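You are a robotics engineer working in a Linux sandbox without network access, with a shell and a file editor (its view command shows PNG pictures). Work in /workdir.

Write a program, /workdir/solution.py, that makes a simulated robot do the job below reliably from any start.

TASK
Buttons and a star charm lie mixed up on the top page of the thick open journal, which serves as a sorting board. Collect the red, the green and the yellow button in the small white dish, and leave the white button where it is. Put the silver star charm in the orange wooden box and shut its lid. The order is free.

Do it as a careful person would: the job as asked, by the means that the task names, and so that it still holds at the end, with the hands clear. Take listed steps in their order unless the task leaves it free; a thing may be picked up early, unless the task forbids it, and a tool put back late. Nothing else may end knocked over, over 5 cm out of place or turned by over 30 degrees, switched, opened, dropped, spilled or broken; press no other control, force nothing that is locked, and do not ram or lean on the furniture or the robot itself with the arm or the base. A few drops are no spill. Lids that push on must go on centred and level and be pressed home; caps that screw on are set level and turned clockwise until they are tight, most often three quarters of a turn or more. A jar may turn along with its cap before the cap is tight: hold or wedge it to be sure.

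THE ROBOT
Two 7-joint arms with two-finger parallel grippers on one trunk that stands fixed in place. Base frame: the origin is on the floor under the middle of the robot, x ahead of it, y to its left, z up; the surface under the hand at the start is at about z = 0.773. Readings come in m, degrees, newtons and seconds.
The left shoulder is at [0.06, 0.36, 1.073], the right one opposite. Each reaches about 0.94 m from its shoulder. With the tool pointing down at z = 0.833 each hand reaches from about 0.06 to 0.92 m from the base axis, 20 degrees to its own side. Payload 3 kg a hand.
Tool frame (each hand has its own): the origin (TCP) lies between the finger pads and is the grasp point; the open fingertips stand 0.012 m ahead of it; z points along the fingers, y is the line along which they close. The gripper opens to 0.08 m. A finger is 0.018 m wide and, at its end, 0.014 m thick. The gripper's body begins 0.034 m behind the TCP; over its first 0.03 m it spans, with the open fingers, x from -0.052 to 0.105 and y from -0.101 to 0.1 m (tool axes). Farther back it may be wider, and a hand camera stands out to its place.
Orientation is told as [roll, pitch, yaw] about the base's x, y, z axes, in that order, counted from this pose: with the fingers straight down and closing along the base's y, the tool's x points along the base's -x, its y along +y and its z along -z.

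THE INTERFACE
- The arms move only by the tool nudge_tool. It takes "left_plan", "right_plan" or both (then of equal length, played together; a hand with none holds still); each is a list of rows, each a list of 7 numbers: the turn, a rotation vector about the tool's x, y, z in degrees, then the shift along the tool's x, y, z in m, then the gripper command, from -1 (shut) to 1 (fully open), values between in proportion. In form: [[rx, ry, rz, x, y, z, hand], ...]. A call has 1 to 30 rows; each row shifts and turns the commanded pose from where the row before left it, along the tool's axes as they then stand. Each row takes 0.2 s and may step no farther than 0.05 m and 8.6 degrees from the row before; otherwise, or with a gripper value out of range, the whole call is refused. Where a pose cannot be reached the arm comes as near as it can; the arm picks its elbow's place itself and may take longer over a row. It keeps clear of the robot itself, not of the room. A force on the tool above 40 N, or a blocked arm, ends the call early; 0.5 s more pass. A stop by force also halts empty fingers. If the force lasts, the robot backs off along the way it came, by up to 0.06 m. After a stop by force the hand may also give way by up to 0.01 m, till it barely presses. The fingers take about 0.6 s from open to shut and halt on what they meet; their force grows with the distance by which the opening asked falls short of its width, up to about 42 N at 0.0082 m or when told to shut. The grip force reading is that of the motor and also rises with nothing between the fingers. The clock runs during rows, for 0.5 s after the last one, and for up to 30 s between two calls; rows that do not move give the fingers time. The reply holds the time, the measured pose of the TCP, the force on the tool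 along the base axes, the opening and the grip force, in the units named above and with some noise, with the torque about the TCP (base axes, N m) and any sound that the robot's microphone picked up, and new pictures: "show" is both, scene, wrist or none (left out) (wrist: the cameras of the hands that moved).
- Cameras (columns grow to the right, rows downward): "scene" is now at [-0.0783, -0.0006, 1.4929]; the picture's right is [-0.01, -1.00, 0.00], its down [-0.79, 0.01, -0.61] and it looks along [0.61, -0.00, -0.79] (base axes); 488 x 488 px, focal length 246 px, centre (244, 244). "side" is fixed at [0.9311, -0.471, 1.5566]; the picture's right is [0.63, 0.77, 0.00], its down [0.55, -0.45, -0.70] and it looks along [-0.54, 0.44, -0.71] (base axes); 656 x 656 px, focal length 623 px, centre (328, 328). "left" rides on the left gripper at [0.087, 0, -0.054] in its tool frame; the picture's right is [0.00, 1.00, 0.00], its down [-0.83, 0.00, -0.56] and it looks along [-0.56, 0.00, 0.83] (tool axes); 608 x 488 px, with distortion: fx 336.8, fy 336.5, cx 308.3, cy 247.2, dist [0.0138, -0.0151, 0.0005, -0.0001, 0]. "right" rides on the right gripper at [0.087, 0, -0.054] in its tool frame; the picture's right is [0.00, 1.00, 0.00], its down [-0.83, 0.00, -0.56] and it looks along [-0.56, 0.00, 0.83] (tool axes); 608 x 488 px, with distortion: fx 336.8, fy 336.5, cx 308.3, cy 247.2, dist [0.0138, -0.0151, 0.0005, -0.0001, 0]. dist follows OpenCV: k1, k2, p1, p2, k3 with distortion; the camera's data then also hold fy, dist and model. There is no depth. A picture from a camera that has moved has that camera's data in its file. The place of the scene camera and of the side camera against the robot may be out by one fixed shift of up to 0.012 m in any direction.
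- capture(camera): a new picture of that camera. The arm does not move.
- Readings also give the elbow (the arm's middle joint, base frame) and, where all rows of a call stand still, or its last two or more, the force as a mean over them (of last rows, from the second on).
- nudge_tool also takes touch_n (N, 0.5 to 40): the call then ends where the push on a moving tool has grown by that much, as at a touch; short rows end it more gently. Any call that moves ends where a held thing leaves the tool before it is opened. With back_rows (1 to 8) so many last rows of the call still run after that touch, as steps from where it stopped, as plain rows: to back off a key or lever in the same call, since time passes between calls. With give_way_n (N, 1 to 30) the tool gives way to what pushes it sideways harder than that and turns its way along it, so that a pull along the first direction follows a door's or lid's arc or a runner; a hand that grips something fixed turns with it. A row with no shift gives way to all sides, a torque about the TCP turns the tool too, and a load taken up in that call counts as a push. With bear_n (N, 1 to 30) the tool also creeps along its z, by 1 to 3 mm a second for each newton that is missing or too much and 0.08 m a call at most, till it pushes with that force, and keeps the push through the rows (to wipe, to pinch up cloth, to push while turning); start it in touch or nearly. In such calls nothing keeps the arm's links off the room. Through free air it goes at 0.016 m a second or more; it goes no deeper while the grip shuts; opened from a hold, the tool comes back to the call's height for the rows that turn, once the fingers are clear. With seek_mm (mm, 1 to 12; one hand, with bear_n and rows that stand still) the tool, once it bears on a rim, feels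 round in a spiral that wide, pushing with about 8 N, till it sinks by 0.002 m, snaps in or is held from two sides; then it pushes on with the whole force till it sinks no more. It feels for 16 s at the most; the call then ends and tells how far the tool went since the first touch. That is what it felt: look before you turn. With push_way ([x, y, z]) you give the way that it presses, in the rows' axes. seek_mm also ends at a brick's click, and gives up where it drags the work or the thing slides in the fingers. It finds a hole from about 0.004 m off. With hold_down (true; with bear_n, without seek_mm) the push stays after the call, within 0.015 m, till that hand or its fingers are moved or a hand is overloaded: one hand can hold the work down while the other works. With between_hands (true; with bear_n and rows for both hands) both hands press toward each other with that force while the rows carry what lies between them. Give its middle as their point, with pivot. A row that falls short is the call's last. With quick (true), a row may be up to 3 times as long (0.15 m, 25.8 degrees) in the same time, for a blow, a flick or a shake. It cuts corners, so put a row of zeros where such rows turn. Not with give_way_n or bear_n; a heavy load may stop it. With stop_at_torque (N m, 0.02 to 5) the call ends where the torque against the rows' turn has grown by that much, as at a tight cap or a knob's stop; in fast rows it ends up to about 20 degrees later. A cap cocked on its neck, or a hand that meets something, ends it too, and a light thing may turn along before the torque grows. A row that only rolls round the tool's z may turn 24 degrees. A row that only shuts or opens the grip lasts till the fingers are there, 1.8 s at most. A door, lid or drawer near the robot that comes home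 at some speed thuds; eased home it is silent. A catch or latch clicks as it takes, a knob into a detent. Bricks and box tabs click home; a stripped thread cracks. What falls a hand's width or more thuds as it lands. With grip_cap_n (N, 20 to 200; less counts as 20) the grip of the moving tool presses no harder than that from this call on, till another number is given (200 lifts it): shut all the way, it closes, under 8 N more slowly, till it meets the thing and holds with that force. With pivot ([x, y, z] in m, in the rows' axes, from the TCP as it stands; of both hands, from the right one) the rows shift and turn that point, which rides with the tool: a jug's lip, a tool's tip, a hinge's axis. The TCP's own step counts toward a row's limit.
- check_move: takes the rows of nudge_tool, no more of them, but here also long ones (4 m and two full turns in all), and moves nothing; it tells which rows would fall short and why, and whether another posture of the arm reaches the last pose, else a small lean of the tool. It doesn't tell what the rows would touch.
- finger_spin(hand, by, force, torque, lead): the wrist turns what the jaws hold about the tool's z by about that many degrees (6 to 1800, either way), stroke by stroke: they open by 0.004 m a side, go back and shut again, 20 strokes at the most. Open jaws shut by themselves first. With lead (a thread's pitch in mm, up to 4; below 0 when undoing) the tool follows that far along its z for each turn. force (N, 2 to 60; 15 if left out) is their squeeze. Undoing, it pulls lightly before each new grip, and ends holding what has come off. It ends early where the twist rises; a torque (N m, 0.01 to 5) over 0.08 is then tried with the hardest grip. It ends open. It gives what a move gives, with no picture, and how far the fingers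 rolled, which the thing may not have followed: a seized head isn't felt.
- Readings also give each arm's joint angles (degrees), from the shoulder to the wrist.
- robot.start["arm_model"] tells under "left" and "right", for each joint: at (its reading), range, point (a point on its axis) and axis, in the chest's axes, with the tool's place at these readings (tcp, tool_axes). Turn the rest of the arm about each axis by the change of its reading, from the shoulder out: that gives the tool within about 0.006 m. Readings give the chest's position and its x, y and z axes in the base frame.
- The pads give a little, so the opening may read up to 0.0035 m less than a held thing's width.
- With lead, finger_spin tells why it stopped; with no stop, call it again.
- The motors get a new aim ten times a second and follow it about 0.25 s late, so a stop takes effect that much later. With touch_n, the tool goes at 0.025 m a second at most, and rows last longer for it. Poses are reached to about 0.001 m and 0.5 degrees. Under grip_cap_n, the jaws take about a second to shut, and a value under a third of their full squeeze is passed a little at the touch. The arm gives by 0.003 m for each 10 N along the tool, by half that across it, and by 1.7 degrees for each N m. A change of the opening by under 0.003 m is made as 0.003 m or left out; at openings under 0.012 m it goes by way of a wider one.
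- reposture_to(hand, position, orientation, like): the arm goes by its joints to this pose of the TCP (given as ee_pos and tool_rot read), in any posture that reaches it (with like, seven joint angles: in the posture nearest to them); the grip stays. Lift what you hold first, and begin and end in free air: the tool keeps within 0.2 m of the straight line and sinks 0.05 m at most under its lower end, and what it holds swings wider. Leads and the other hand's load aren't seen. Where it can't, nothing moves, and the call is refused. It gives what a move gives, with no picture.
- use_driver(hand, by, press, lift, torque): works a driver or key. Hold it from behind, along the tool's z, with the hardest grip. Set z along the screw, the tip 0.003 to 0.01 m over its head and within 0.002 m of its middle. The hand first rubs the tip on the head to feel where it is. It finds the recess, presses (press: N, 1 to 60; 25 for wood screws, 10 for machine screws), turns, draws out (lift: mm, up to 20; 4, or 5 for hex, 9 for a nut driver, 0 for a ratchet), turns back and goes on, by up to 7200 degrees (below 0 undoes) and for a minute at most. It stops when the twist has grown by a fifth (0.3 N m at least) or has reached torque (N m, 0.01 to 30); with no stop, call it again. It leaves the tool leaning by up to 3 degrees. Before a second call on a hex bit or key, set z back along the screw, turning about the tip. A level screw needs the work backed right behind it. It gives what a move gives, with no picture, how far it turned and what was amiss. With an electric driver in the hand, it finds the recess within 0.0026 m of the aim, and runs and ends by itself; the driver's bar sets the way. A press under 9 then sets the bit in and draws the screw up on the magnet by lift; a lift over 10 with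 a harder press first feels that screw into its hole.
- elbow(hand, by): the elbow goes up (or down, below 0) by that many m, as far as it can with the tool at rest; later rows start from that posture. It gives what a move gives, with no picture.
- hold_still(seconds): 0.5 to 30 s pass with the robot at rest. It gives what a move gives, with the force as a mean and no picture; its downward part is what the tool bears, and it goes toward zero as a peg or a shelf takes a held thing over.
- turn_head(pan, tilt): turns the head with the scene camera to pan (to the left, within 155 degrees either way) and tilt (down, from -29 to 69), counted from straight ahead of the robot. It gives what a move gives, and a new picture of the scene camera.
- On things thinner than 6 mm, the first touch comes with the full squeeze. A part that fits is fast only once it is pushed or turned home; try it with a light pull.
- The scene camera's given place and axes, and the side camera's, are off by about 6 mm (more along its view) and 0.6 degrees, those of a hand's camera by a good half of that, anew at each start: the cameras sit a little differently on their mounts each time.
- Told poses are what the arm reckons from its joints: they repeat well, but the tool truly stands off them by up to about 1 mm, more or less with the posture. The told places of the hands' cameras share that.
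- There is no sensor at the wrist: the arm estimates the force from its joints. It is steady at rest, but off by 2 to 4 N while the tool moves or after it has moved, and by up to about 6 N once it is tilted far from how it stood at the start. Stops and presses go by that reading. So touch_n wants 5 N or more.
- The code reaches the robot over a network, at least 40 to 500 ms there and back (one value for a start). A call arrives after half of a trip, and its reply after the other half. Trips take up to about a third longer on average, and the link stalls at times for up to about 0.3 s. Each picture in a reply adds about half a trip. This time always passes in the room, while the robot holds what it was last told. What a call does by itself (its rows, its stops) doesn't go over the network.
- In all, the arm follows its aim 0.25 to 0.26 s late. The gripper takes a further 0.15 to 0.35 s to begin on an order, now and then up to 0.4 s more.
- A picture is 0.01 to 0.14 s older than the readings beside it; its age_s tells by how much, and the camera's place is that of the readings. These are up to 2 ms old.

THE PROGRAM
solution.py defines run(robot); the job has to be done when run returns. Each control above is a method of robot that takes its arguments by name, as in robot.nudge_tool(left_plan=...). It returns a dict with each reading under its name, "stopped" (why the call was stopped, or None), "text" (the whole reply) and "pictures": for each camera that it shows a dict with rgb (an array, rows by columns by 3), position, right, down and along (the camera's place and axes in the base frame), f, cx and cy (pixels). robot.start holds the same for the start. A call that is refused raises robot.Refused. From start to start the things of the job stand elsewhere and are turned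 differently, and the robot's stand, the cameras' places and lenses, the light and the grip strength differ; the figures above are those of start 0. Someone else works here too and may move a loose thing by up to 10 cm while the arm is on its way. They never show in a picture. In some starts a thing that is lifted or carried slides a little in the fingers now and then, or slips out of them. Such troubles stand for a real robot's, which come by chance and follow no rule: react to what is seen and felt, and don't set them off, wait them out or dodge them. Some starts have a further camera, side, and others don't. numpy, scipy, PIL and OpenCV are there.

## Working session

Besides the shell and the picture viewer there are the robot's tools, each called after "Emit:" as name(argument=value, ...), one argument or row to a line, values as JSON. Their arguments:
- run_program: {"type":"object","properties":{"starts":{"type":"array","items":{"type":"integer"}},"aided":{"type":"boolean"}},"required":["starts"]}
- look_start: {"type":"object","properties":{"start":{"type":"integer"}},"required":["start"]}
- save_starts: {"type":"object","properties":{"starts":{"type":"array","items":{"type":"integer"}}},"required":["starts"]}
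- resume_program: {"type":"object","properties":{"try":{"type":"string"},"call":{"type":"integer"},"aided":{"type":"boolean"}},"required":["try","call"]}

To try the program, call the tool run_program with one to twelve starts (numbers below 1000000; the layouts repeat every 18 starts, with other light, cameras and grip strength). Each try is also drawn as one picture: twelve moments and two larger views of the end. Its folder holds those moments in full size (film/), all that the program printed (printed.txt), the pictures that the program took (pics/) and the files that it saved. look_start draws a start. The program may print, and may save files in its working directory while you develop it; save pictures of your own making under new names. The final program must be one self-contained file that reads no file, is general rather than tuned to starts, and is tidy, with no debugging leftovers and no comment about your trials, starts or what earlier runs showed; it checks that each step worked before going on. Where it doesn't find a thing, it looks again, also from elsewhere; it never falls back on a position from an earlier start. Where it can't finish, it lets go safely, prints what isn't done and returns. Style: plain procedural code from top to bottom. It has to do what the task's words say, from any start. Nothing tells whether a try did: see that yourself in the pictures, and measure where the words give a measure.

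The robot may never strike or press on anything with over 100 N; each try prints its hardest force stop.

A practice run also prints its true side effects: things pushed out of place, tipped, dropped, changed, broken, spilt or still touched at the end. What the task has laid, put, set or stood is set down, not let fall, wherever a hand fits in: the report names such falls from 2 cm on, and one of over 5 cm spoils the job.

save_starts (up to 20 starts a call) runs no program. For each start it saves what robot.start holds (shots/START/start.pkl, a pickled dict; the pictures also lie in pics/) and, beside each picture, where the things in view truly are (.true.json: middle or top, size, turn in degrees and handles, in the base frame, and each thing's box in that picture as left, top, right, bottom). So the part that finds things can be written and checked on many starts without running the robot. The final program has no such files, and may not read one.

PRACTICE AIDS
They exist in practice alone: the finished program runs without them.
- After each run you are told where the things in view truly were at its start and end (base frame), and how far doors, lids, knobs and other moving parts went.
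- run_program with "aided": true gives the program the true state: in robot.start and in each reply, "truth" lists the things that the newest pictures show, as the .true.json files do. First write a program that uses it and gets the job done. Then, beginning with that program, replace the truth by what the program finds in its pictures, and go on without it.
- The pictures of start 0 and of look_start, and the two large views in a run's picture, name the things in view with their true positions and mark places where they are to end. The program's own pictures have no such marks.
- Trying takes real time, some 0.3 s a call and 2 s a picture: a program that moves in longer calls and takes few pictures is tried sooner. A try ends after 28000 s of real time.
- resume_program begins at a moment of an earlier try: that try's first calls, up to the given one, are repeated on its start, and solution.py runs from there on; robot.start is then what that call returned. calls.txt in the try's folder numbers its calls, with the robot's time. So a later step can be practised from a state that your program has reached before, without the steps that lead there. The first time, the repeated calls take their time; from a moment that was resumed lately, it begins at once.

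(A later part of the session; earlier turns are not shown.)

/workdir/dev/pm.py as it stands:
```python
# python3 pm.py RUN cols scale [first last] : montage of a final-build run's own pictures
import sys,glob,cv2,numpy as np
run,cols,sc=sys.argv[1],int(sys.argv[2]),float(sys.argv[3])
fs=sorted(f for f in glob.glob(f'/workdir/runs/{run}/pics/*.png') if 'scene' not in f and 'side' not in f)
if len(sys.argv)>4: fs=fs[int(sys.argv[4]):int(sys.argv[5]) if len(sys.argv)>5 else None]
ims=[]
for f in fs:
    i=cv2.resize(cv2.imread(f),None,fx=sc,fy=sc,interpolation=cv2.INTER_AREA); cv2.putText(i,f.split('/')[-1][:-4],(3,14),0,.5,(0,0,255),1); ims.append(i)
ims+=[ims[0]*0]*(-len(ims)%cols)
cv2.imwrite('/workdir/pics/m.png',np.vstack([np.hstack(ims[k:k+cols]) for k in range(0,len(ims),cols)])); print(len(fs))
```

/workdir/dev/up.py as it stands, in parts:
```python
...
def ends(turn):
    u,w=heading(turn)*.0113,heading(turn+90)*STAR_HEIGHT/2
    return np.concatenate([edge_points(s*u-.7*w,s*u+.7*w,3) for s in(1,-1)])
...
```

```bash
cd /workdir && cat solution.py
```

```text
"""Sort three buttons into the dish, put the silver star into the box and shut the box."""
import math

import cv2
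import numpy as np
from scipy.ndimage import map_coordinates, median_filter
from scipy.optimize import minimize
from scipy.spatial.transform import Rotation

# Sizes in metres, angles in degrees.
TABLE_Z = 0.76
WORK_AREA = ((0.18, 0.98), (-0.70, 0.70))
RUG_HEIGHT, JOURNAL_HEIGHT = 0.013, 0.062
PILE_HEIGHT = 0.07            # small things may lie up to this far above the table
BUTTON_RADIUS, BUTTON_HEIGHT = 0.0108, 0.004
STAR_RADIUS, STAR_NOTCH, STAR_HEIGHT = 0.0119, 0.0055, 0.003
DISH_RADIUS, DISH_HEIGHT, DISH_FLOOR = 0.050, 0.0255, 0.004
BOX_LENGTH, BOX_DEPTH, BOX_HEIGHT, BOX_FLOOR = 0.100, 0.070, 0.028, 0.004
LID_THICKNESS, LID_OPEN = 0.006, 110.0

# Lowest hue, highest hue and least saturation.
COLOURS = {
    "red": (-20, 12, 0.42),
    "green": (85, 150, 0.25),
    "yellow": (41, 68, 0.48),
    "orange": (15, 42, 0.61),
}

STAR_SURE, STAR_MAYBE = 0.43, 0.17     # scores

UP = np.array([0.0, 0.0, 1.0])
TOOL_DOWN = np.diag([-1.0, 1.0, -1.0])
LEVEL = np.zeros(3)           # no lean
FINGERTIP = 0.012             # how far the fingertips stand ahead of the TCP
CAMERA_PLACE = np.array([0.087, 0.0, -0.054])     # in the tool frame
FULL_OPENING = 0.08
OPENING = 0.036               # leaves room on both sides of a button or the star
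RAKE_STROKE = 0.025
FOLDED = 0.187                # the wrist comes no nearer to the shoulder
ROOMY = 0.31                  # from this far out, an upright hand leaves the elbow some play
HIGH_Z = TABLE_Z + 0.22       # the TCP is above everything that stands on the table
HANDS = ("left", "right")
BUTTONS = ("red", "green", "yellow")
ATTEMPTS = 9


# ---------------------------------------------------------------- cameras

def heading(degrees):
    """Level unit vector(s) in the given direction."""
    a = np.radians(degrees)
    return np.stack([np.cos(a), np.sin(a), np.zeros_like(a)], -1)


def wrap(degrees, period=360.0):
    return (degrees + period / 2) % period - period / 2


def apart(a, b):
    """Level distance between two points."""
    return math.hypot(a[0] - b[0], a[1] - b[1])


def direction(a, b):
    """The level direction from one point to another, in degrees."""
    return math.degrees(math.atan2(b[1] - a[1], b[0] - a[0]))


def in_work_area(points):
    (x0, x1), (y0, y1) = WORK_AREA
    x, y = points[..., 0], points[..., 1]
    return (x > x0) & (x < x1) & (y > y0) & (y < y1)


def tool_pose(reading, hand):
    turn = Rotation.from_euler("xyz", reading[hand + "_tool_rot"], degrees=True)
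    return np.array(reading[hand + "_ee_pos"], float), turn.as_matrix() @ TOOL_DOWN


def white_balance(picture):
    """Gains that make the commonest pale colour of a picture neutral."""
    rgb = cv2.GaussianBlur(np.asarray(picture["rgb"], np.float32)[..., :3], (0, 0), 2)[::4, ::4].reshape(-1, 3)
    tint = np.log(rgb[(rgb.min(1) > 90) & (rgb.max(1) < 250)])
    tint -= tint.mean(1, keepdims=True)
    cast = np.zeros(3)
    for radius in (0.14, 0.10, 0.07, 0.05, 0.04):
        near = np.linalg.norm(tint - cast, axis=1) < radius
        if near.sum() > 200:
            cast = np.median(tint[near], axis=0)
    return np.exp(-cast).astype(np.float32)


def make_view(picture, gains):
    """A picture with its camera model and the images that the finders work on."""
    rgb = np.asarray(picture["rgb"], np.float32)[..., :3] * gains
    hsv = cv2.cvtColor(cv2.GaussianBlur(rgb, (0, 0), 0.7) / 255, cv2.COLOR_RGB2HSV)
    hsv[..., 0] = (hsv[..., 0] + 60) % 360 - 60
    f = picture["f"]
    return {
        "log": np.log(rgb + 25),
        "tint": (rgb - rgb.mean(2, keepdims=True)) / 255,
        "hsv": hsv,
        "free": np.ones(rgb.shape[:2], np.uint8),
        "pos": np.array(picture["position"], float),
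        "axes": np.array([picture["right"], picture["down"], picture["along"]], float),
        "lens": np.array([[f, 0, picture["cx"]], [0, picture.get("fy", f), picture["cy"]], [0, 0, 1]]),
        "dist": np.array(picture.get("dist", np.zeros(5)), float),
    }


def project(view, points):
    """Pixels of points given in the base frame."""
    c = (points - view["pos"]) @ view["axes"].T
    depth = np.maximum(c[..., 2], 1e-3)
    x, y = np.clip(c[..., 0] / depth, -4, 4), np.clip(c[..., 1] / depth, -4, 4)
    k1, k2, p1, p2, k3 = view["dist"]
    r2 = np.minimum(x * x + y * y, 2.0)
    grow = 1 + r2 * (k1 + r2 * (k2 + r2 * k3))
    bent = np.stack([x * grow + 2 * p1 * x * y + p2 * (r2 + 2 * x * x),
                     y * grow + 2 * p2 * x * y + p1 * (r2 + 2 * y * y)], -1)
    return bent * view["lens"].diagonal()[:2] + view["lens"][:2, 2]


def on_level(view, pixels, z):
    """Where the rays through these pixels meet the level z."""
    flat = cv2.undistortPoints(np.array(pixels, float).reshape(-1, 1, 2), view["lens"], view["dist"])[:, 0]
    rays = np.c_[flat, np.ones(len(flat))] @ view["axes"]
    return view["pos"] + rays * ((z - view["pos"][2]) / np.minimum(rays[:, 2:], -1e-3))


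def sample(image, pixels):
    at = [pixels[..., 1], pixels[..., 0]]
    if image.ndim == 2:
        return map_coordinates(image, at, order=1, mode="nearest")
    return np.stack([map_coordinates(image[..., k], at, order=1, mode="nearest") for k in range(3)], -1)


def is_free(view, pixels):
    """Which pixels lie in the picture and are not covered by the fingers."""
    return map_coordinates(view["free"], [pixels[..., 1], pixels[..., 0]], order=0) > 0


def colour_mask(hsv, colour, strictness=1.0):
    low, high, saturation = COLOURS[colour]
    hue = hsv[..., 0]
    return (hue > low) & (hue < high) & (hsv[..., 1] > saturation * strictness) & (hsv[..., 2] > 0.1)


def fill_hull(mask, pixels, value=1):
    hull = cv2.convexHull(np.round(pixels * 16).astype(np.int32))
    cv2.fillConvexPoly(mask, hull, value, shift=4)


def corners(xs, ys, zs):
    return np.array([[x, y, z] for x in xs for y in ys for z in zs], float)


def disc(centre, radius):
    """Points spread evenly over a level disc."""
    k = np.arange(80) + 0.5
    return centre + heading(k * 137.5) * (radius * np.sqrt(k / 80))[:, None]


# ---------------------------------------------------------------- fitting outlines

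def edge_points(start, end, count):
    """Points along a straight edge, each with a neighbour that gives the edge's direction."""
    at = start + (end - start) * ((np.arange(count) + 0.5) / count)[:, None]
    return np.stack([at, at + (end - start) * 0.01], 1)


def across(view, edges):
    """Pixels of edge points, and the unit normals there."""
    pixels = project(view, edges)
    along = pixels[:, 1] - pixels[:, 0]
    along /= np.linalg.norm(along, axis=1, keepdims=True) + 1e-12
    return pixels[:, 0], np.stack([-along[:, 1], along[:, 0]], 1)


def edge_score(view, image, edges, gap, contrast):
    """How clearly the image steps across the edges (0 to 1); in a one-channel image it has to fall."""
    pixels, normals = across(view, edges)
    sides = sample(image, np.stack([pixels - gap * normals, pixels + gap * normals]))
    step = sides[0] - sides[1]
    if step.ndim == 2:
        step = np.linalg.norm(step, axis=1)
    return float(np.mean(step / (np.abs(step) + contrast)))


def climb(score, guess, steps):
    """The nearest maximum of score, searched in about the given steps."""
    n = len(guess)
    result = minimize(lambda u: -score(guess + u * steps), np.zeros(n), method="Nelder-Mead",
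                      options={"initial_simplex": np.r_[np.zeros((1, n)), np.eye(n)],
                               "xatol": 0.02, "fatol": 1e-4, "maxfev": 300})
    return guess + result.x * steps, -result.fun


def fit_outline(view, image, outline, guess, gaps, contrast, turns=0):
    """Lay outline(pose, seen_as) on the image's edges, coarse to fine. A pose is x, y, z and some angles.

    Gives the pose, its score and the share of the outline that is in sight.
    """
    pose, score, share = np.array(guess, float), 0.0, 0.0
    for gap in gaps:
        start = pose.copy()
        seen = is_free(view, project(view, outline(start, start)[:, 0]))
        share = float(seen.mean())
        if share < 0.3:
            return pose, 0.0, share
        smooth = cv2.GaussianBlur(image, (0, 0), 0.7 * gap)
        ray = start[:3] - view["pos"]
        pixel = np.linalg.norm(ray) / view["lens"][0, 0]
        # The third step runs along the line of sight, so that it changes only the apparent size.
        ways = np.eye(3 + turns)
        ways[2, :3] = ray / np.linalg.norm(ray)
        steps = np.array([pixel, pixel, 4 * pixel] + [1.5] * turns) * gap
        shift, score = climb(
            lambda u: edge_score(view, smooth, outline(start + u @ ways, start)[seen], gap, contrast),
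            np.zeros(3 + turns), steps)
        pose = start + shift @ ways
    return pose, score, share


def outline_match(view, edges):
    """For each edge point, how well the picture's edge runs along it: about 0 by chance, 1 at best."""
    pixels, normals = across(view, edges)
    smooth = cv2.GaussianBlur(view["log"], (0, 0), 0.9)
    over, along = (((sample(smooth, pixels + way) - sample(smooth, pixels - way)) ** 2).sum(1)
                   for way in (normals, normals[:, ::-1] * [1, -1]))
    return (over - along) / (over + along + 0.03 ** 2) * is_free(view, pixels)


def circle_edges(centre, radius, count=60):
    angles = np.arange(count) * 360.0 / count
    return centre + radius * np.stack([heading(angles), heading(angles + 0.5)], 1)


def top_view(view, z, cell, reach, middle=None):
    """The picture as seen from straight above on level z: points, and the doubled-angle edge field."""
    (x0, x1), (y0, y1) = WORK_AREA
    x, y = (view["pos"] if middle is None else middle)[:2]
    grid = np.mgrid[max(x0, x - reach):min(x1, x + reach):cell, max(y0, y - reach):min(y1, y + reach):cell]
    points = np.stack([grid[0], grid[1], np.full(grid[0].shape, z)], -1)
    pixels = project(view, points).astype(np.float32)
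    blur = max(0.6, 0.4 * cell * view["lens"][0, 0] / (view["pos"][2] - z))
    image = cv2.remap(cv2.GaussianBlur(view["log"], (0, 0), blur), pixels, None, cv2.INTER_LINEAR)
    free = cv2.erode(cv2.remap(view["free"], pixels, None, cv2.INTER_NEAREST), np.ones((3, 3), np.uint8))
    gx, gy = cv2.Sobel(image, -1, 0, 1) / 8, cv2.Sobel(image, -1, 1, 0) / 8
    weight = free / ((gx * gx + gy * gy).sum(2) + 0.02 ** 2)
    return points, ((gx * gx - gy * gy).sum(2) * weight, 2 * (gx * gy).sum(2) * weight)


def match_outline(field, edges, cell):
    """For every cell of a top view, how well the edges there run along this outline."""
    half = int(np.abs(edges[..., :2]).max() / cell) + 2
    rows, cols = (np.round(edges[:, 0, :2] / cell).astype(int) + half).T
    along = edges[:, 1] - edges[:, 0]
    doubled = 2 * np.arctan2(along[:, 1], along[:, 0])
    total = 0
    for part, value in zip(field, (-np.cos(doubled), -np.sin(doubled))):
        kernel = np.zeros((2 * half + 1, 2 * half + 1), np.float32)
        np.add.at(kernel, (rows, cols), value / len(edges))
        total = total + cv2.filter2D(part.astype(np.float32), -1, kernel, borderType=cv2.BORDER_CONSTANT)
    return total


def peaks(scores, least, count):
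    """Indices of the highest local maxima."""
    tops = np.argwhere((scores > least) & (scores >= cv2.dilate(scores, np.ones((13, 13), np.uint8))))
    return sorted(map(tuple, tops), key=lambda at: -scores[at])[:count]


# ---------------------------------------------------------------- the hands' cameras

def pad_edges(width):
    """Outline of the two dark finger pads as the hand's camera sees them, in the tool frame."""
    near, far, tip, root, thick, thin = 0.0091, -0.0075, 0.0088, -0.0067, 0.00937, 0.00794
    lines = [((near, thick - 0.001, tip), (near, 0.001, tip), 6),
             ((near, thick, root + 0.002), (near, thick, tip - 0.001), 10),
             ((far + 0.002, thin, root), (near - 0.003, thin, root), 8),
             ((far, 0.002, root), (far, thin - 0.001, root), 6)]
    pad = np.concatenate([edge_points(np.array(a), np.array(b), n) for a, b, n in lines]) + [0, width / 2, 0]
    return np.concatenate([pad, (pad * [1, -1, 1])[:, ::-1]])


def corrected(view, error):
    """The view with its camera shifted along its own axes and rolled about its line of sight."""
    roll = Rotation.from_euler("z", error[3], degrees=True).as_matrix()
    return dict(view, pos=view["pos"] + error[:3] @ view["axes"], axes=roll @ view["axes"])


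def mount_error(reading, hand):
    """How far the hand's camera sits off its told place, from where it sees the pads; and a score."""
    view = make_view(reading["pictures"][hand], 1.0)
    position, axes = tool_pose(reading, hand)
    edges = position + pad_edges(reading[hand + "_gripper_width"]) @ axes.T
    dark = -view["log"].mean(2)
    smooth = cv2.GaussianBlur(dark, (0, 0), 1.5)
    shifts = np.mgrid[-44:45:2, -44:45:2].reshape(2, -1).T
    depth = (edges[:, 0].mean(0) - view["pos"]) @ view["axes"][2]
    best, error = -1.0, None
    for nearer in np.arange(-0.015, 0.016, 0.0015):
        pixels, normals = across(corrected(view, np.array([0, 0, nearer, 0])), edges)
        at = pixels + shifts[:, None]
        scores = np.minimum(sample(smooth, at - 2 * normals) - sample(smooth, at + 2 * normals), 0.4).mean(1)
        if scores.max() > best:
            best = scores.max()
            error = np.r_[-shifts[scores.argmax()] * (depth - nearer) / view["lens"][0, 0], nearer, 0]
    brightness = -cv2.GaussianBlur(np.exp(view["log"]).mean(2), (0, 0), 0.8)
    for _ in range(2):
        error, score = climb(lambda e: edge_score(corrected(view, e), brightness, edges, 1.0, 30),
                             error, np.array([0.0004, 0.0004, 0.001, 0.3]))
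    return error, score


def hand_view(reading, hand, error, gains):
    """The corrected view of a hand's camera, with the fingers masked."""
    view = corrected(make_view(reading["pictures"][hand], gains), error)
    position, axes = tool_pose(reading, hand)
    half = reading[hand + "_gripper_width"] / 2
    pad = corners((-0.0085, 0.010), (half - 0.001, half + 0.015), (-0.008, 0.0095))
    shank = np.r_[corners((-0.010, 0.011), (half + 0.006, half + 0.018), (-0.006,)),
                  corners((-0.012, 0.013), (half + 0.004, half + 0.029), (-0.040,))]
    for part in (pad, shank):
        for side in (1, -1):
            fill_hull(view["free"], project(view, position + (part * [1, side, 1]) @ axes.T), 0)
    return view


# ---------------------------------------------------------------- finding things
# Each finder gives a list of poses, best first. A pose begins with the middle of the thing's underside.

def lies_low(pose, slack):
    return in_work_area(pose) and TABLE_Z - slack < pose[2] < TABLE_Z + PILE_HEIGHT + slack


def on_table(view, pose):
    slack = 0.08 * np.linalg.norm(pose[:3] - view["pos"])
    return -slack < pose[2] - TABLE_Z < slack + 0.015


def button_edges(view, pose):
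    """A button's silhouette: its upper rim on the far side, its lower rim on the near side."""
< truncated lines 345-1251 >
...arrived = travel(state, hand, place, yaw, lean, OPENING, look=True)
        closer = view_of(state, hand)
        seen = spot(state, closer, thing)
        if not arrived or seen is None and not measured:
            state["misses"].append((pose, yaw, pitch))
            return None
        steady = True     # a thing whose level was measured may be hidden or hard to see from here
        if seen is not None:
            level = at_level(closer, seen, pose[2])
            steady = apart(level, pose) < 0.012 and (measured or abs(seen[2] - pose[2]) < 0.02)
            pose, view = level if measured else seen, closer
            if perched:
                sightings.append((seen, closer))
                tilt = tilt_of(thing, sightings, pose[2])
        if np.linalg.norm(pose[:3] - first[:3]) > 0.04:
            return None
        if steady and height < 0.05:
            yaw += star_misfit(pose, yaw) if thing == "star" else 0
            return pose, view, yaw, pitch, tilt, perched
        height = 0.03 if steady else 0.075
    return None


def between_fingers(view, thing, pose):
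    """The thing's pose as seen with the fingertips down beside it, or None."""
    if thing == "star":
        seen = fit_star(view, pose)[0]
        return seen if star_score(view, seen) > 0.4 else None
    return next((seen for seen in find_buttons(view, thing) if apart(seen, pose) < 0.03), None)


def pick_up(state, hand, thing, pose, view):
    """Take the thing from where it lies. True if it is in the fingers."""
    closed_in = close_in(state, hand, thing, pose, view)
    if closed_in is None:
        return False
    pose, view, yaw, pitch, tilt, perched = closed_in
    # The journal's open cover gives way before a touch can be felt: up there, go by the measured level.
    depth = 0.0015 if perched else 0.012
    lean, tolerance = pitched(yaw, pitch) + tilt, 0.0012 if thing == "star" and pitch else 0.002
    state["misses"].append((pose, yaw, pitch))
    for _ in range(3):
        place = grasp_place(thing, pose, yaw, pitch, tilt)
        if not travel(state, hand, drawn_back(place, lean, 0.01), yaw, lean):
            return False
        touched = feel_down(state, hand, drawn_back(place, lean, -depth), yaw, lean, look=True)
        rise = posture(state, hand)[0][2] - place[2]
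        if not (touched or perched) or rise > 0.007:
            return False
        pose = at_level(view, pose, pose[2] + rise)
        low_view = view_of(state, hand)
        seen = between_fingers(low_view, thing, pose)
        if seen is not None:
            pose, view = at_level(low_view, seen, pose[2]), low_view
        off = grasp_place(thing, pose, yaw, pitch, tilt) - posture(state, hand)[0]
        if abs(off @ heading(yaw)) < tolerance and abs(off @ heading(yaw + 90)) < 0.004:
            break
        draw_back(state, hand, 0.008, OPENING)
    else:
        return False
    set_opening(state, hand, 0.0)
    if holds(state, hand):
        draw_back(state, hand, 0.025, 0.0)
    if not holds(state, hand):
        return False
    state["misses"].pop()
    return True


# ---------------------------------------------------------------- putting down

def let_go(state, hand):
    """Open just enough to free what is held, and rise straight up."""
    opening = state["reading"][hand + "_gripper_width"] + 0.008
    set_opening(state, hand, opening)
    place, yaw, lean = posture(state, hand)
    move(state, hand, [(place + UP * 0.03, yaw, lean, opening)], step=0.015)


def hover_over(state, hand, thing, z, yaw_for):
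    """With something in the fingers, come to rest over the dish or the box. Gives its pose and the view."""
    arm = state["arms"][hand]
    for _ in range(6):
        before = state["places"][thing]
        yaw = yaw_for(before)
        if stretch(arm, np.r_[before[:2], TABLE_Z + FINGERTIP], LEVEL) > -0.003:
            break
        travel(state, hand, np.r_[before[:2], z], yaw, look=True)
        if not holds(state, hand):
            break
        view = view_of(state, hand)
        pose = spot(state, view, thing)
        if pose is None:
            pose, view = search(state, thing, hand)
        if pose is None:
            break
        if apart(pose, before) < 0.025 and abs(yaw_for(pose) - yaw) < 15:
            return pose, view
    return None, None


def put_in_dish(state, hand):
    """Set the held button down on a free part of the dish's floor."""
    arm = state["arms"][hand]
    for _ in range(3):
        dish, view = hover_over(state, hand, "dish", clear_height(state),
                                lambda pose: np.clip(posture(state, hand)[1], *yaw_range(arm, pose)))
        if dish is None:
            return False
        others, now, options = buttons_in_dish(view, dish).values(), posture(state, hand)[1], []
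        for yaw in np.arange(*yaw_range(arm, dish), 10):
            for side in (1, -1):
                point = dish + side * 0.0135 * heading(yaw)
                crowding = sum(abs(apart(point, other) - 0.0245) for other in others)
                options.append((200 * crowding + abs(yaw - now) / 200, yaw, tuple(point)))
        _, yaw, point = min(options)
        place = np.array(point) + UP * (DISH_FLOOR + FINGERTIP + 0.0055)
        if travel(state, hand, place + UP * DISH_HEIGHT, yaw) and holds(state, hand):
            feel_down(state, hand, place, yaw, look=True)
        if not holds(state, hand):
            return False
        view = view_of(state, hand)
        rim = circle_edges(dish + UP * DISH_HEIGHT, 0.85 * DISH_RADIUS)[:, 0]
        pixels = project(view, rim)
        pale = np.mean(sample(view["hsv"], pixels[is_free(view, pixels)])[:, 1] < 0.28)
        if pale > 0.7 and posture(state, hand)[0][2] < place[2] + 0.01:
            let_go(state, hand)
            return True
        move(state, hand, [(np.r_[place[:2], clear_height(state)], yaw, LEVEL, 0.0)])
    return False


def put_in_box(state, hand):
    """Set the held star down in the box, with the hand's flat side toward the open lid."""
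    arm = state["arms"][hand]
    for _ in range(3):
        box, view = hover_over(state, hand, "box", clear_height(state) + 0.01,
                               lambda pose: nearest_yaw(arm, pose, pose[3]))
        if box is None:
            return False
        yaw = nearest_yaw(arm, box, box[3])
        place = box[:3] - 0.012 * heading(box[3]) + UP * (BOX_FLOOR + FINGERTIP + 0.0045)
        if travel(state, hand, np.r_[place[:2], clear_height(state)], yaw) and holds(state, hand):
            feel_down(state, hand, place, yaw, look=True)
        if not holds(state, hand):
            return False
        view = view_of(state, hand)
        orange = colour_mask(view["hsv"], "orange", 0.8)[(box_mask(view, box) & view["free"]) > 0].mean()
        if orange > 0.7 and posture(state, hand)[0][2] < place[2] + 0.012:
            let_go(state, hand)
            return True
        move(state, hand, [(np.r_[place[:2], clear_height(state)], yaw, LEVEL, 0.0)])
    return False


def put_aside(state, hand):
    """Set down what is still held where it was picked up, or else where the hand is."""
    place, yaw, lean = posture(state, hand)
    if "picked" in state["arms"][hand]:
        place, yaw, lean = state["arms"][hand]["picked"]
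        travel(state, hand, place, yaw, lean)
    feel_down(state, hand, drawn_back(place, lean, TABLE_Z + FINGERTIP - 0.005 - place[2]), yaw, lean)
    let_go(state, hand)


# ---------------------------------------------------------------- the steps of the job

def carry(state, hand, thing, pose, view, put):
    """Pick the thing up and put it down; note where to look for it afterwards."""
    if not pick_up(state, use(state, hand), thing, pose, view):
        draw_back(state, hand, 0.03, OPENING)
        return False
    picked = state["arms"][hand]["picked"] = posture(state, hand)
    state["carried"].add(thing)
    done = put(state, hand)
    if not done and holds(state, hand):
        put_aside(state, hand)
    end = state["places"][thing] = np.r_[posture(state, hand)[0][:2], TABLE_Z]
    state["trails"][thing] = np.linspace(end, picked[0], 2 + int(apart(end, picked[0]) / 0.06))
    return done


def star_hand(state, star, box):
    """The hand that best reaches both the star and the box, and can face the lid."""
    def cost(hand):
        arm = state["arms"][hand]
        far = max(stretch(arm, np.r_[p[:2], p[2] + FINGERTIP], LEVEL) for p in (star, box))
        askew = abs(wrap(nearest_yaw(arm, box, box[3]) - box[3]))
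        return askew / 10 + 100 * max(far + 0.015, 0) + apart(arm["shoulder"], box) + 0.3 * (hand != state["hand"])
    return min(HANDS, key=cost)


def star_seen_in_box(state, hand):
    """Look whether the star lies where it was set down, from two heights if need be."""
    for z in (clear_height(state), clear_height(state) + 0.05):
        box = state["places"]["box"]
        view = look_from_above(state, hand, box[:3] + 0.03 * heading(box[3]), box[3], z)
        box = spot(state, view, "box")
        if box is not None and any(apart(pose, state["places"]["star"]) < 0.016 and in_box(box, view, pose)
                                   for pose in find_stars(view)):
            return True
    return False


def box_the_star(state):
    for _ in range(ATTEMPTS):
        if "box" not in state["places"] and search(state, "box")[0] is None:
            return
        use(state, star_hand(state, expected_place(state, "star"), state["places"]["box"]))
        star, view = search(state, "star")
        if star is None and lay_star_flat(state):
            star, view = search(state, "star")
        if star is None:
            return
        spot(state, view, "box")
        box = state["places"]["box"]
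        hand = star_hand(state, star, box)
        if in_box(box, view, star):
            state["star_in_box"] = True
        elif carry(state, hand, "star", star, view, put_in_box):
            state["star_in_box"] = star_seen_in_box(state, hand)
        if state["star_in_box"]:
            return


def shut_lid(state):
    """Tip the lid over from behind with the shut fingers, then feel that it lies flat."""
    for _ in range(4):
        box = state["places"]["box"]
        top = box[:3] + UP * (BOX_HEIGHT + LID_THICKNESS + FINGERTIP)
        behind, over = (top + heading(box[3]) * back + UP * 0.045 for back in (BOX_DEPTH / 2 + 0.06, 0.005))
        hand = use(state, nearer_hand(state, box, (box[:3] + behind) / 2))
        arm = state["arms"][hand]
        yaw, lean = nearest_yaw(arm, behind, box[3]), roomy_lean(arm, behind)
        travel(state, hand, drawn_back(behind, lean, clear_height(state) - behind[2]), yaw, lean, 0.0, look=True)
        seen = spot(state, view_of(state, hand), "box")
        if seen is None:
            seen = search(state, "box")[0]
        if seen is None:
            return
        moved = apart(seen, box) > 0.01 or abs(wrap(seen[3] - box[3])) > 8
        if moved or not travel(state, hand, behind, yaw, lean, 0.0):
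            continue
        top -= 0.012 * heading(box[3])
        move(state, hand, [(over, yaw, LEVEL, 0.0), (top + UP * 0.015, yaw, LEVEL, 0.0)], step=0.005)
        touched = feel_down(state, hand, top - UP * 0.006, yaw)
        if touched and abs(posture(state, hand)[0][2] - top[2]) < 0.005:
            state["places"]["box"] = np.r_[box[:4], 0.0]
            state["lid_shut"] = True
            return


def look_into_dish(state, hand, expected):
    """The colours that lie in the dish. Glare can hide a colour, so look from other sides for expected ones."""
    inside = set()
    for turn in (0, 90, 90):
        before, yaw = state["places"]["dish"], posture(state, hand)[1] + turn
        view = look_from_above(state, use(state, hand), before, yaw, clear_height(state) + 0.02)
        dish = spot(state, view, "dish")
        if dish is None:
            dish, view = search(state, "dish")
        if dish is None:
            break
        for colour, place in buttons_in_dish(view, dish).items():
            state["places"][colour] = place
            inside.add(colour)
        if inside >= expected:
            break
    return inside


def collect_buttons(state):
    if "dish" not in state["places"] and search(state, "dish")[0] is None:
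        return
    tries = dict.fromkeys(BUTTONS, 0)
    while True:
        wanted = [colour for colour in BUTTONS if colour not in state["in_dish"] and tries[colour] < ATTEMPTS]
        if not wanted:
            return
        colour, dish = wanted[0], state["places"]["dish"]
        tries[colour] += 1
        use(state, nearer_hand(state, dish, expected_place(state, colour)))
        pose, view = search(state, colour)
        if pose is None:
            tries[colour] = ATTEMPTS
            continue
        hand = nearer_hand(state, pose, dish)
        if apart(pose, dish) < DISH_RADIUS - 0.008 or carry(state, hand, colour, pose, view, put_in_dish):
            state["in_dish"] = look_into_dish(state, hand, state["in_dish"] | {colour})


def clear_hands(state):
    """Set down whatever is still held, and take both hands away."""
    for hand in HANDS:
        try:
            if holds(state, hand):
                put_aside(state, hand)
            park(state, hand)
        except state["robot"].Refused as reason:
            print(f"The {hand} hand could not be cleared:", reason)


def run(robot):
    state = {
        "robot": robot,
        "reading": robot.start,
        "arms": {hand: describe_arm(robot.start, hand) for hand in HANDS},
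        "hand": None,             # the hand at work
        "places": {},             # where each thing was last seen
        "page": np.r_[np.mean(WORK_AREA, 1), TABLE_Z],     # the table's middle, till the buttons are seen
        "carried": set(),         # things that have left their first place
        "trails": {},             # the way back from where a thing left the fingers
        "hunches": [],            # faint stars that have been followed in this search
        "views": [],              # what this search for the star has seen
        "misses": [],             # grasps that failed
        "raked": [],              # places from which something has been raked
        "star_in_box": False,
        "lid_shut": False,
        "in_dish": set(),
    }
    try:
        survey(state)
        box_the_star(state)
        if state["star_in_box"]:
            shut_lid(state)
        collect_buttons(state)
    except (robot.Refused, ValueError, cv2.error) as reason:
        print("The work has to stop:", reason)
    clear_hands(state)
    undone = [f"the {colour} button is not in the dish" for colour in BUTTONS if colour not in state["in_dish"]]
    if not state["star_in_box"]:
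        undone.append("the star is not in the box")
    if not state["lid_shut"]:
        undone.append("the lid is not shut")
    print("Not done: " + "; ".join(undone) + "." if undone else "Done.")
```

```bash
cd /workdir && for r in runs/039* runs/040*; do echo -n "$r "; wc -l < $r/calls.txt | tr '\n' ' '; cat $r/printed.txt | tr '\n' ' '; echo; done; python3 dev/pm.py 040_start108013 8 0.27 4 && cp pics/m.png pics/m13.png; python3 dev/pm.py 040_start108012 8 0.27 4 && cp pics/m.png pics/m12.png; python3 dev/wf.py 039 040; ls runs/040_start108013
```

```text
runs/039_start108000 69 Done. 
runs/039_start108001 71 Done. 
runs/039_start108002 68 Done. 
runs/039_start108003 70 Done. 
runs/039_start108004 71 Done. 
runs/039_start108005 68 Done. 
runs/039_start108006 67 Done. 
runs/039_start108007 67 Done. 
runs/039_start108008 64 Done. 
runs/040_start108009 70 Done. 
runs/040_start108010 67 Done. 
runs/040_start108011 68 Done. 
runs/040_start108012 78 Done. 
runs/040_start108013 82 Done. 
runs/040_start108014 65 Done. 
runs/040_start108015 70 Done. 
runs/040_start108016 70 Done. 
runs/040_start108017 64 Done. 
40
38
calls.txt
film
film.png
pics
printed.txt
solution.py
```

View /workdir/pics/m13.png

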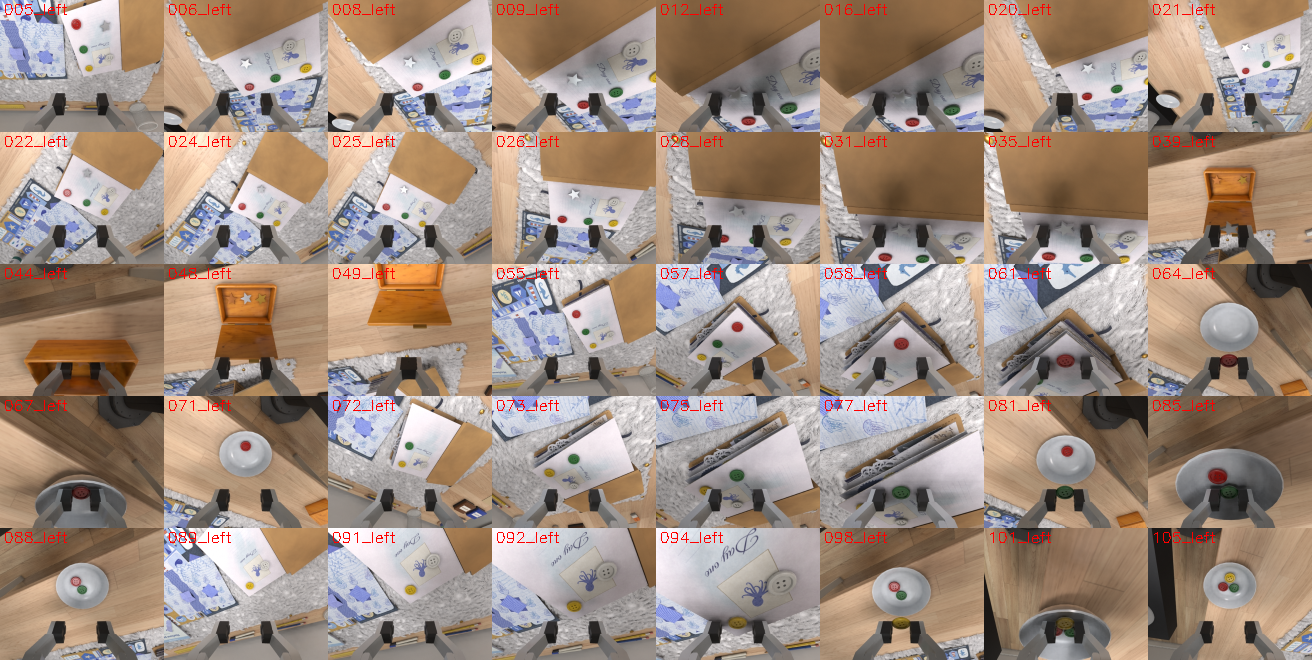

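```bash
cd /workdir && sed -n 1,40p runs/040_start108013/calls.txt | cut -c1-260; echo ------; sed -n 1,40p runs/040_start108012/calls.txt | cut -c1-260
```

```text
1 2.4 s nudge_tool
2 4.6 s nudge_tool
3 8.8 s nudge_tool
4 12.0 s nudge_tool
5 18.8 s nudge_tool
6 22.9 s nudge_tool
7 28.4 s nudge_tool
8 32.0 s nudge_tool
9 33.9 s nudge_tool
10 35.5 s nudge_tool
11 36.3 s nudge_tool
12 38.6 s nudge_tool
13 40.0 s nudge_tool
14 41.8 s nudge_tool
15 43.0 s nudge_tool
16 44.7 s nudge_tool
17 50.2 s nudge_tool
18 51.8 s nudge_tool
19 53.3 s nudge_tool
20 63.4 s nudge_tool
21 69.1 s nudge_tool
22 72.4 s nudge_tool
23 75.0 s nudge_tool
24 76.6 s nudge_tool
25 77.5 s nudge_tool
26 79.6 s nudge_tool
27 81.0 s nudge_tool
28 82.9 s nudge_tool
29 85.9 s nudge_tool
30 87.1 s nudge_tool
31 93.8 s nudge_tool
32 99.8 s nudge_tool
33 101.2 s nudge_tool
34 102.4 s nudge_tool
35 104.3 s nudge_tool
36 107.6 s nudge_tool
37 110.2 s nudge_tool
38 115.9 s nudge_tool
39 118.6 s nudge_tool
40 122.1 s nudge_tool
------
1 2.8 s nudge_tool
2 5.0 s nudge_tool
3 10.2 s nudge_tool
4 12.2 s nudge_tool
5 16.0 s nudge_tool
6 22.1 s nudge_tool
7 28.0 s nudge_tool
8 33.6 s nudge_tool
9 36.5 s nudge_tool
10 38.7 s nudge_tool
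11 40.1 s nudge_tool
12 42.0 s nudge_tool
13 44.4 s nudge_tool
14 46.2 s nudge_tool
15 52.5 s nudge_tool
16 54.0 s nudge_tool
17 55.6 s nudge_tool
18 68.5 s nudge_tool
19 71.4 s nudge_tool
20 75.9 s nudge_tool
21 78.7 s nudge_tool
22 81.0 s nudge_tool
23 82.5 s nudge_tool
24 84.3 s nudge_tool
25 87.8 s nudge_tool
26 89.1 s nudge_tool
27 95.8 s nudge_tool
28 101.9 s nudge_tool
29 103.5 s nudge_tool
30 104.8 s nudge_tool
31 106.8 s nudge_tool
32 110.5 s nudge_tool
33 113.9 s nudge_tool
34 119.8 s nudge_tool
35 122.4 s nudge_tool
36 125.9 s nudge_tool
37 128.0 s nudge_tool
38 130.0 s nudge_tool
39 131.6 s nudge_tool
40 133.7 s nudge_tool
```

View /workdir/pics/m12.png

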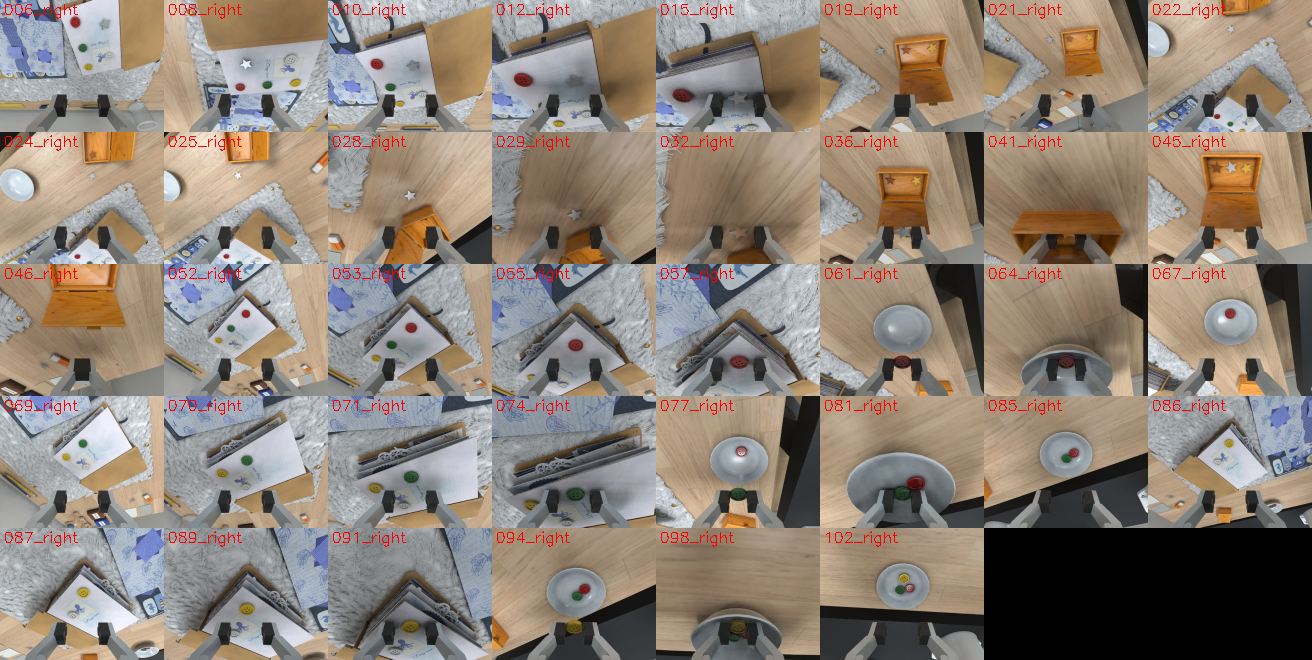

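View /workdir/pics/w.png

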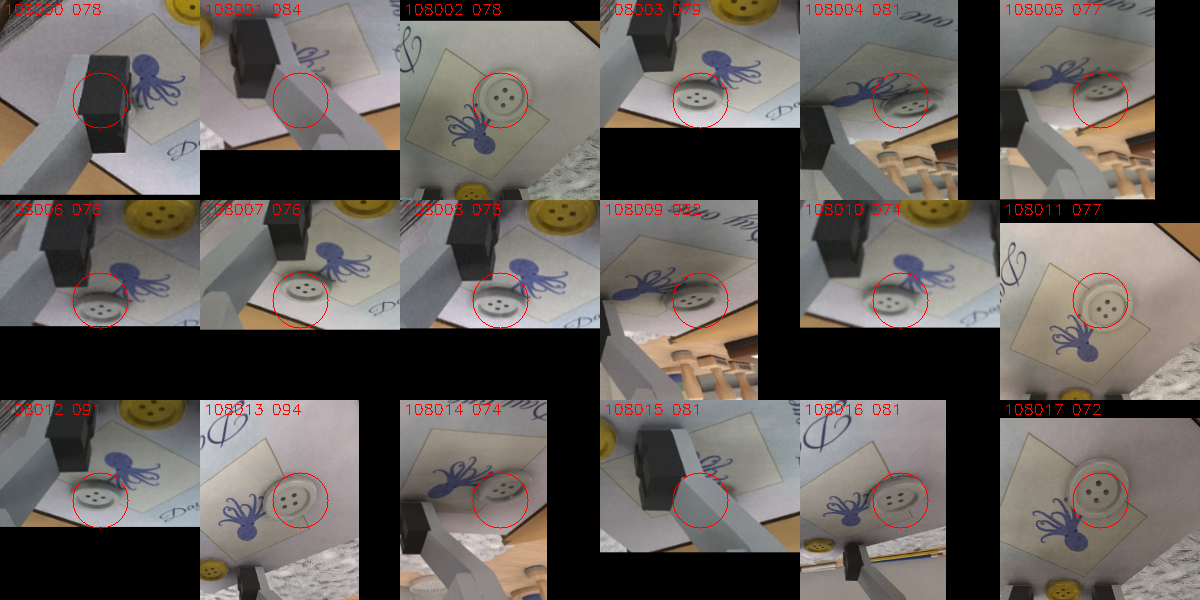

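```bash
cd /workdir && for r in 039_start108001 039_start108003 039_start108004; do python3 dev/pm.py $r 12 0.2 4 >/dev/null; cp pics/m.png pics/a_$r.png; done; for r in 040_start108009 040_start108015 040_start108016; do python3 dev/pm.py $r 12 0.2 4 >/dev/null; cp pics/m.png pics/b_$r.png; done
python3 - <<'E'
import cv2,glob,numpy as np
for k in 'ab':
    fs=sorted(glob.glob(f'/workdir/pics/{k}_0*_start1080*.png')); print(fs)
    ims=[cv2.copyMakeBorder(cv2.imread(f),0,10,0,0,cv2.BORDER_CONSTANT,value=(255,255,255)) for f in fs]
    cv2.imwrite(f'/workdir/pics/{k}_all.png',np.vstack(ims))
E
ls runs/039_start108000/film
```

```text
['/workdir/pics/a_039_start108001.png', '/workdir/pics/a_039_start108003.png', '/workdir/pics/a_039_start108004.png']
['/workdir/pics/b_040_start108009.png', '/workdir/pics/b_040_start108015.png', '/workdir/pics/b_040_start108016.png']
00_0s.png
01_13s.png
02_30s.png
03_41s.png
04_56s.png
05_73s.png
06_88s.png
07_108s.png
08_123s.png
09_140s.png
10_167s.png
11_185s.png
```

View /workdir/pics/a_all.png

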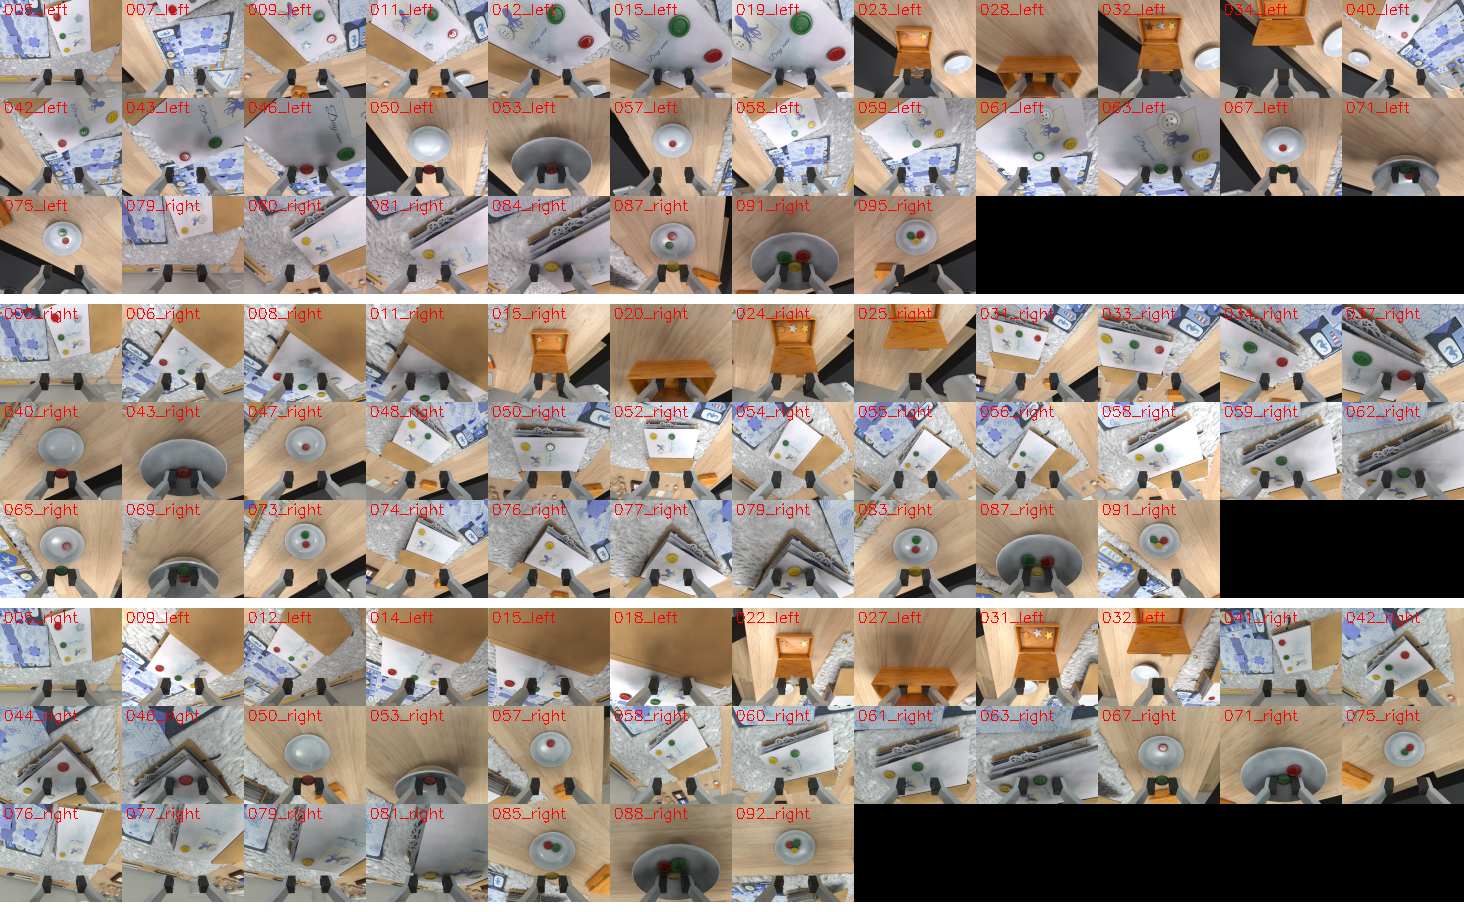

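View /workdir/pics/b_all.png

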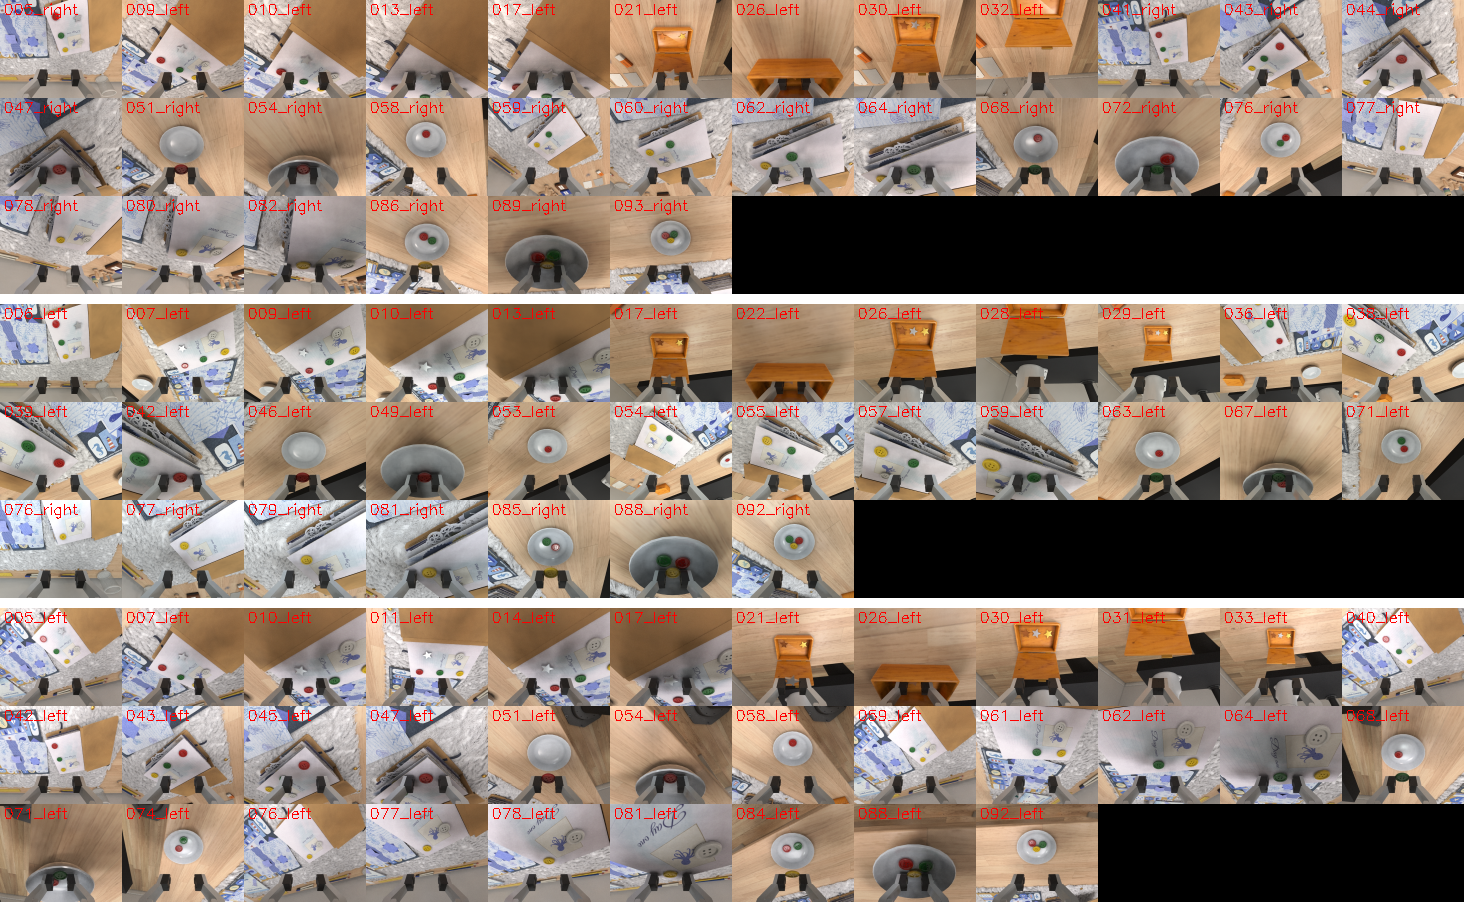

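```bash
cd /workdir && for r in 039_start108000 039_start108002 039_start108005 039_start108006 039_start108007 039_start108008 040_start108010 040_start108011 040_start108014 040_start108017; do python3 dev/pm.py $r 17 0.17 4 >/dev/null; cp pics/m.png pics/c_$r.png; done
python3 - <<'E'
import cv2,glob,numpy as np
fs=sorted(glob.glob('/workdir/pics/c_0*_start1080*.png'))
ims=[cv2.copyMakeBorder(cv2.imread(f),0,8,0,0,cv2.BORDER_CONSTANT,value=(255,255,255)) for f in fs]
cv2.imwrite('/workdir/pics/c_1.png',np.vstack(ims[:5])); cv2.imwrite('/workdir/pics/c_2.png',np.vstack(ims[5:]))
for r in ('039_start108000','039_start108001','040_start108015'):
    f=sorted(glob.glob(f'/workdir/runs/{r}/film/*.png'))[-1]; print(f,cv2.imread(f).shape, cv2.imread(f'/workdir/runs/{r}/film.png').shape)
ims=[]
for r in ('039_start108000','039_start108001','040_start108015'):
    i=cv2.imread(f'/workdir/runs/{r}/film.png'); ims.append(i[int(i.shape[0]*.55):])
w=max(i.shape[1] for i in ims)
cv2.imwrite('/workdir/pics/ends.png',np.vstack([cv2.copyMakeBorder(i,0,6,0,w-i.shape[1],cv2.BORDER_CONSTANT) for i in ims]))
E
```

```text
/workdir/runs/039_start108000/film/11_185s.png (400, 640, 3) (1000, 1280, 3)
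/workdir/runs/039_start108001/film/11_185s.png (400, 640, 3) (1000, 1280, 3)
/workdir/runs/040_start108015/film/11_198s.png (400, 640, 3) (1000, 1280, 3)
```

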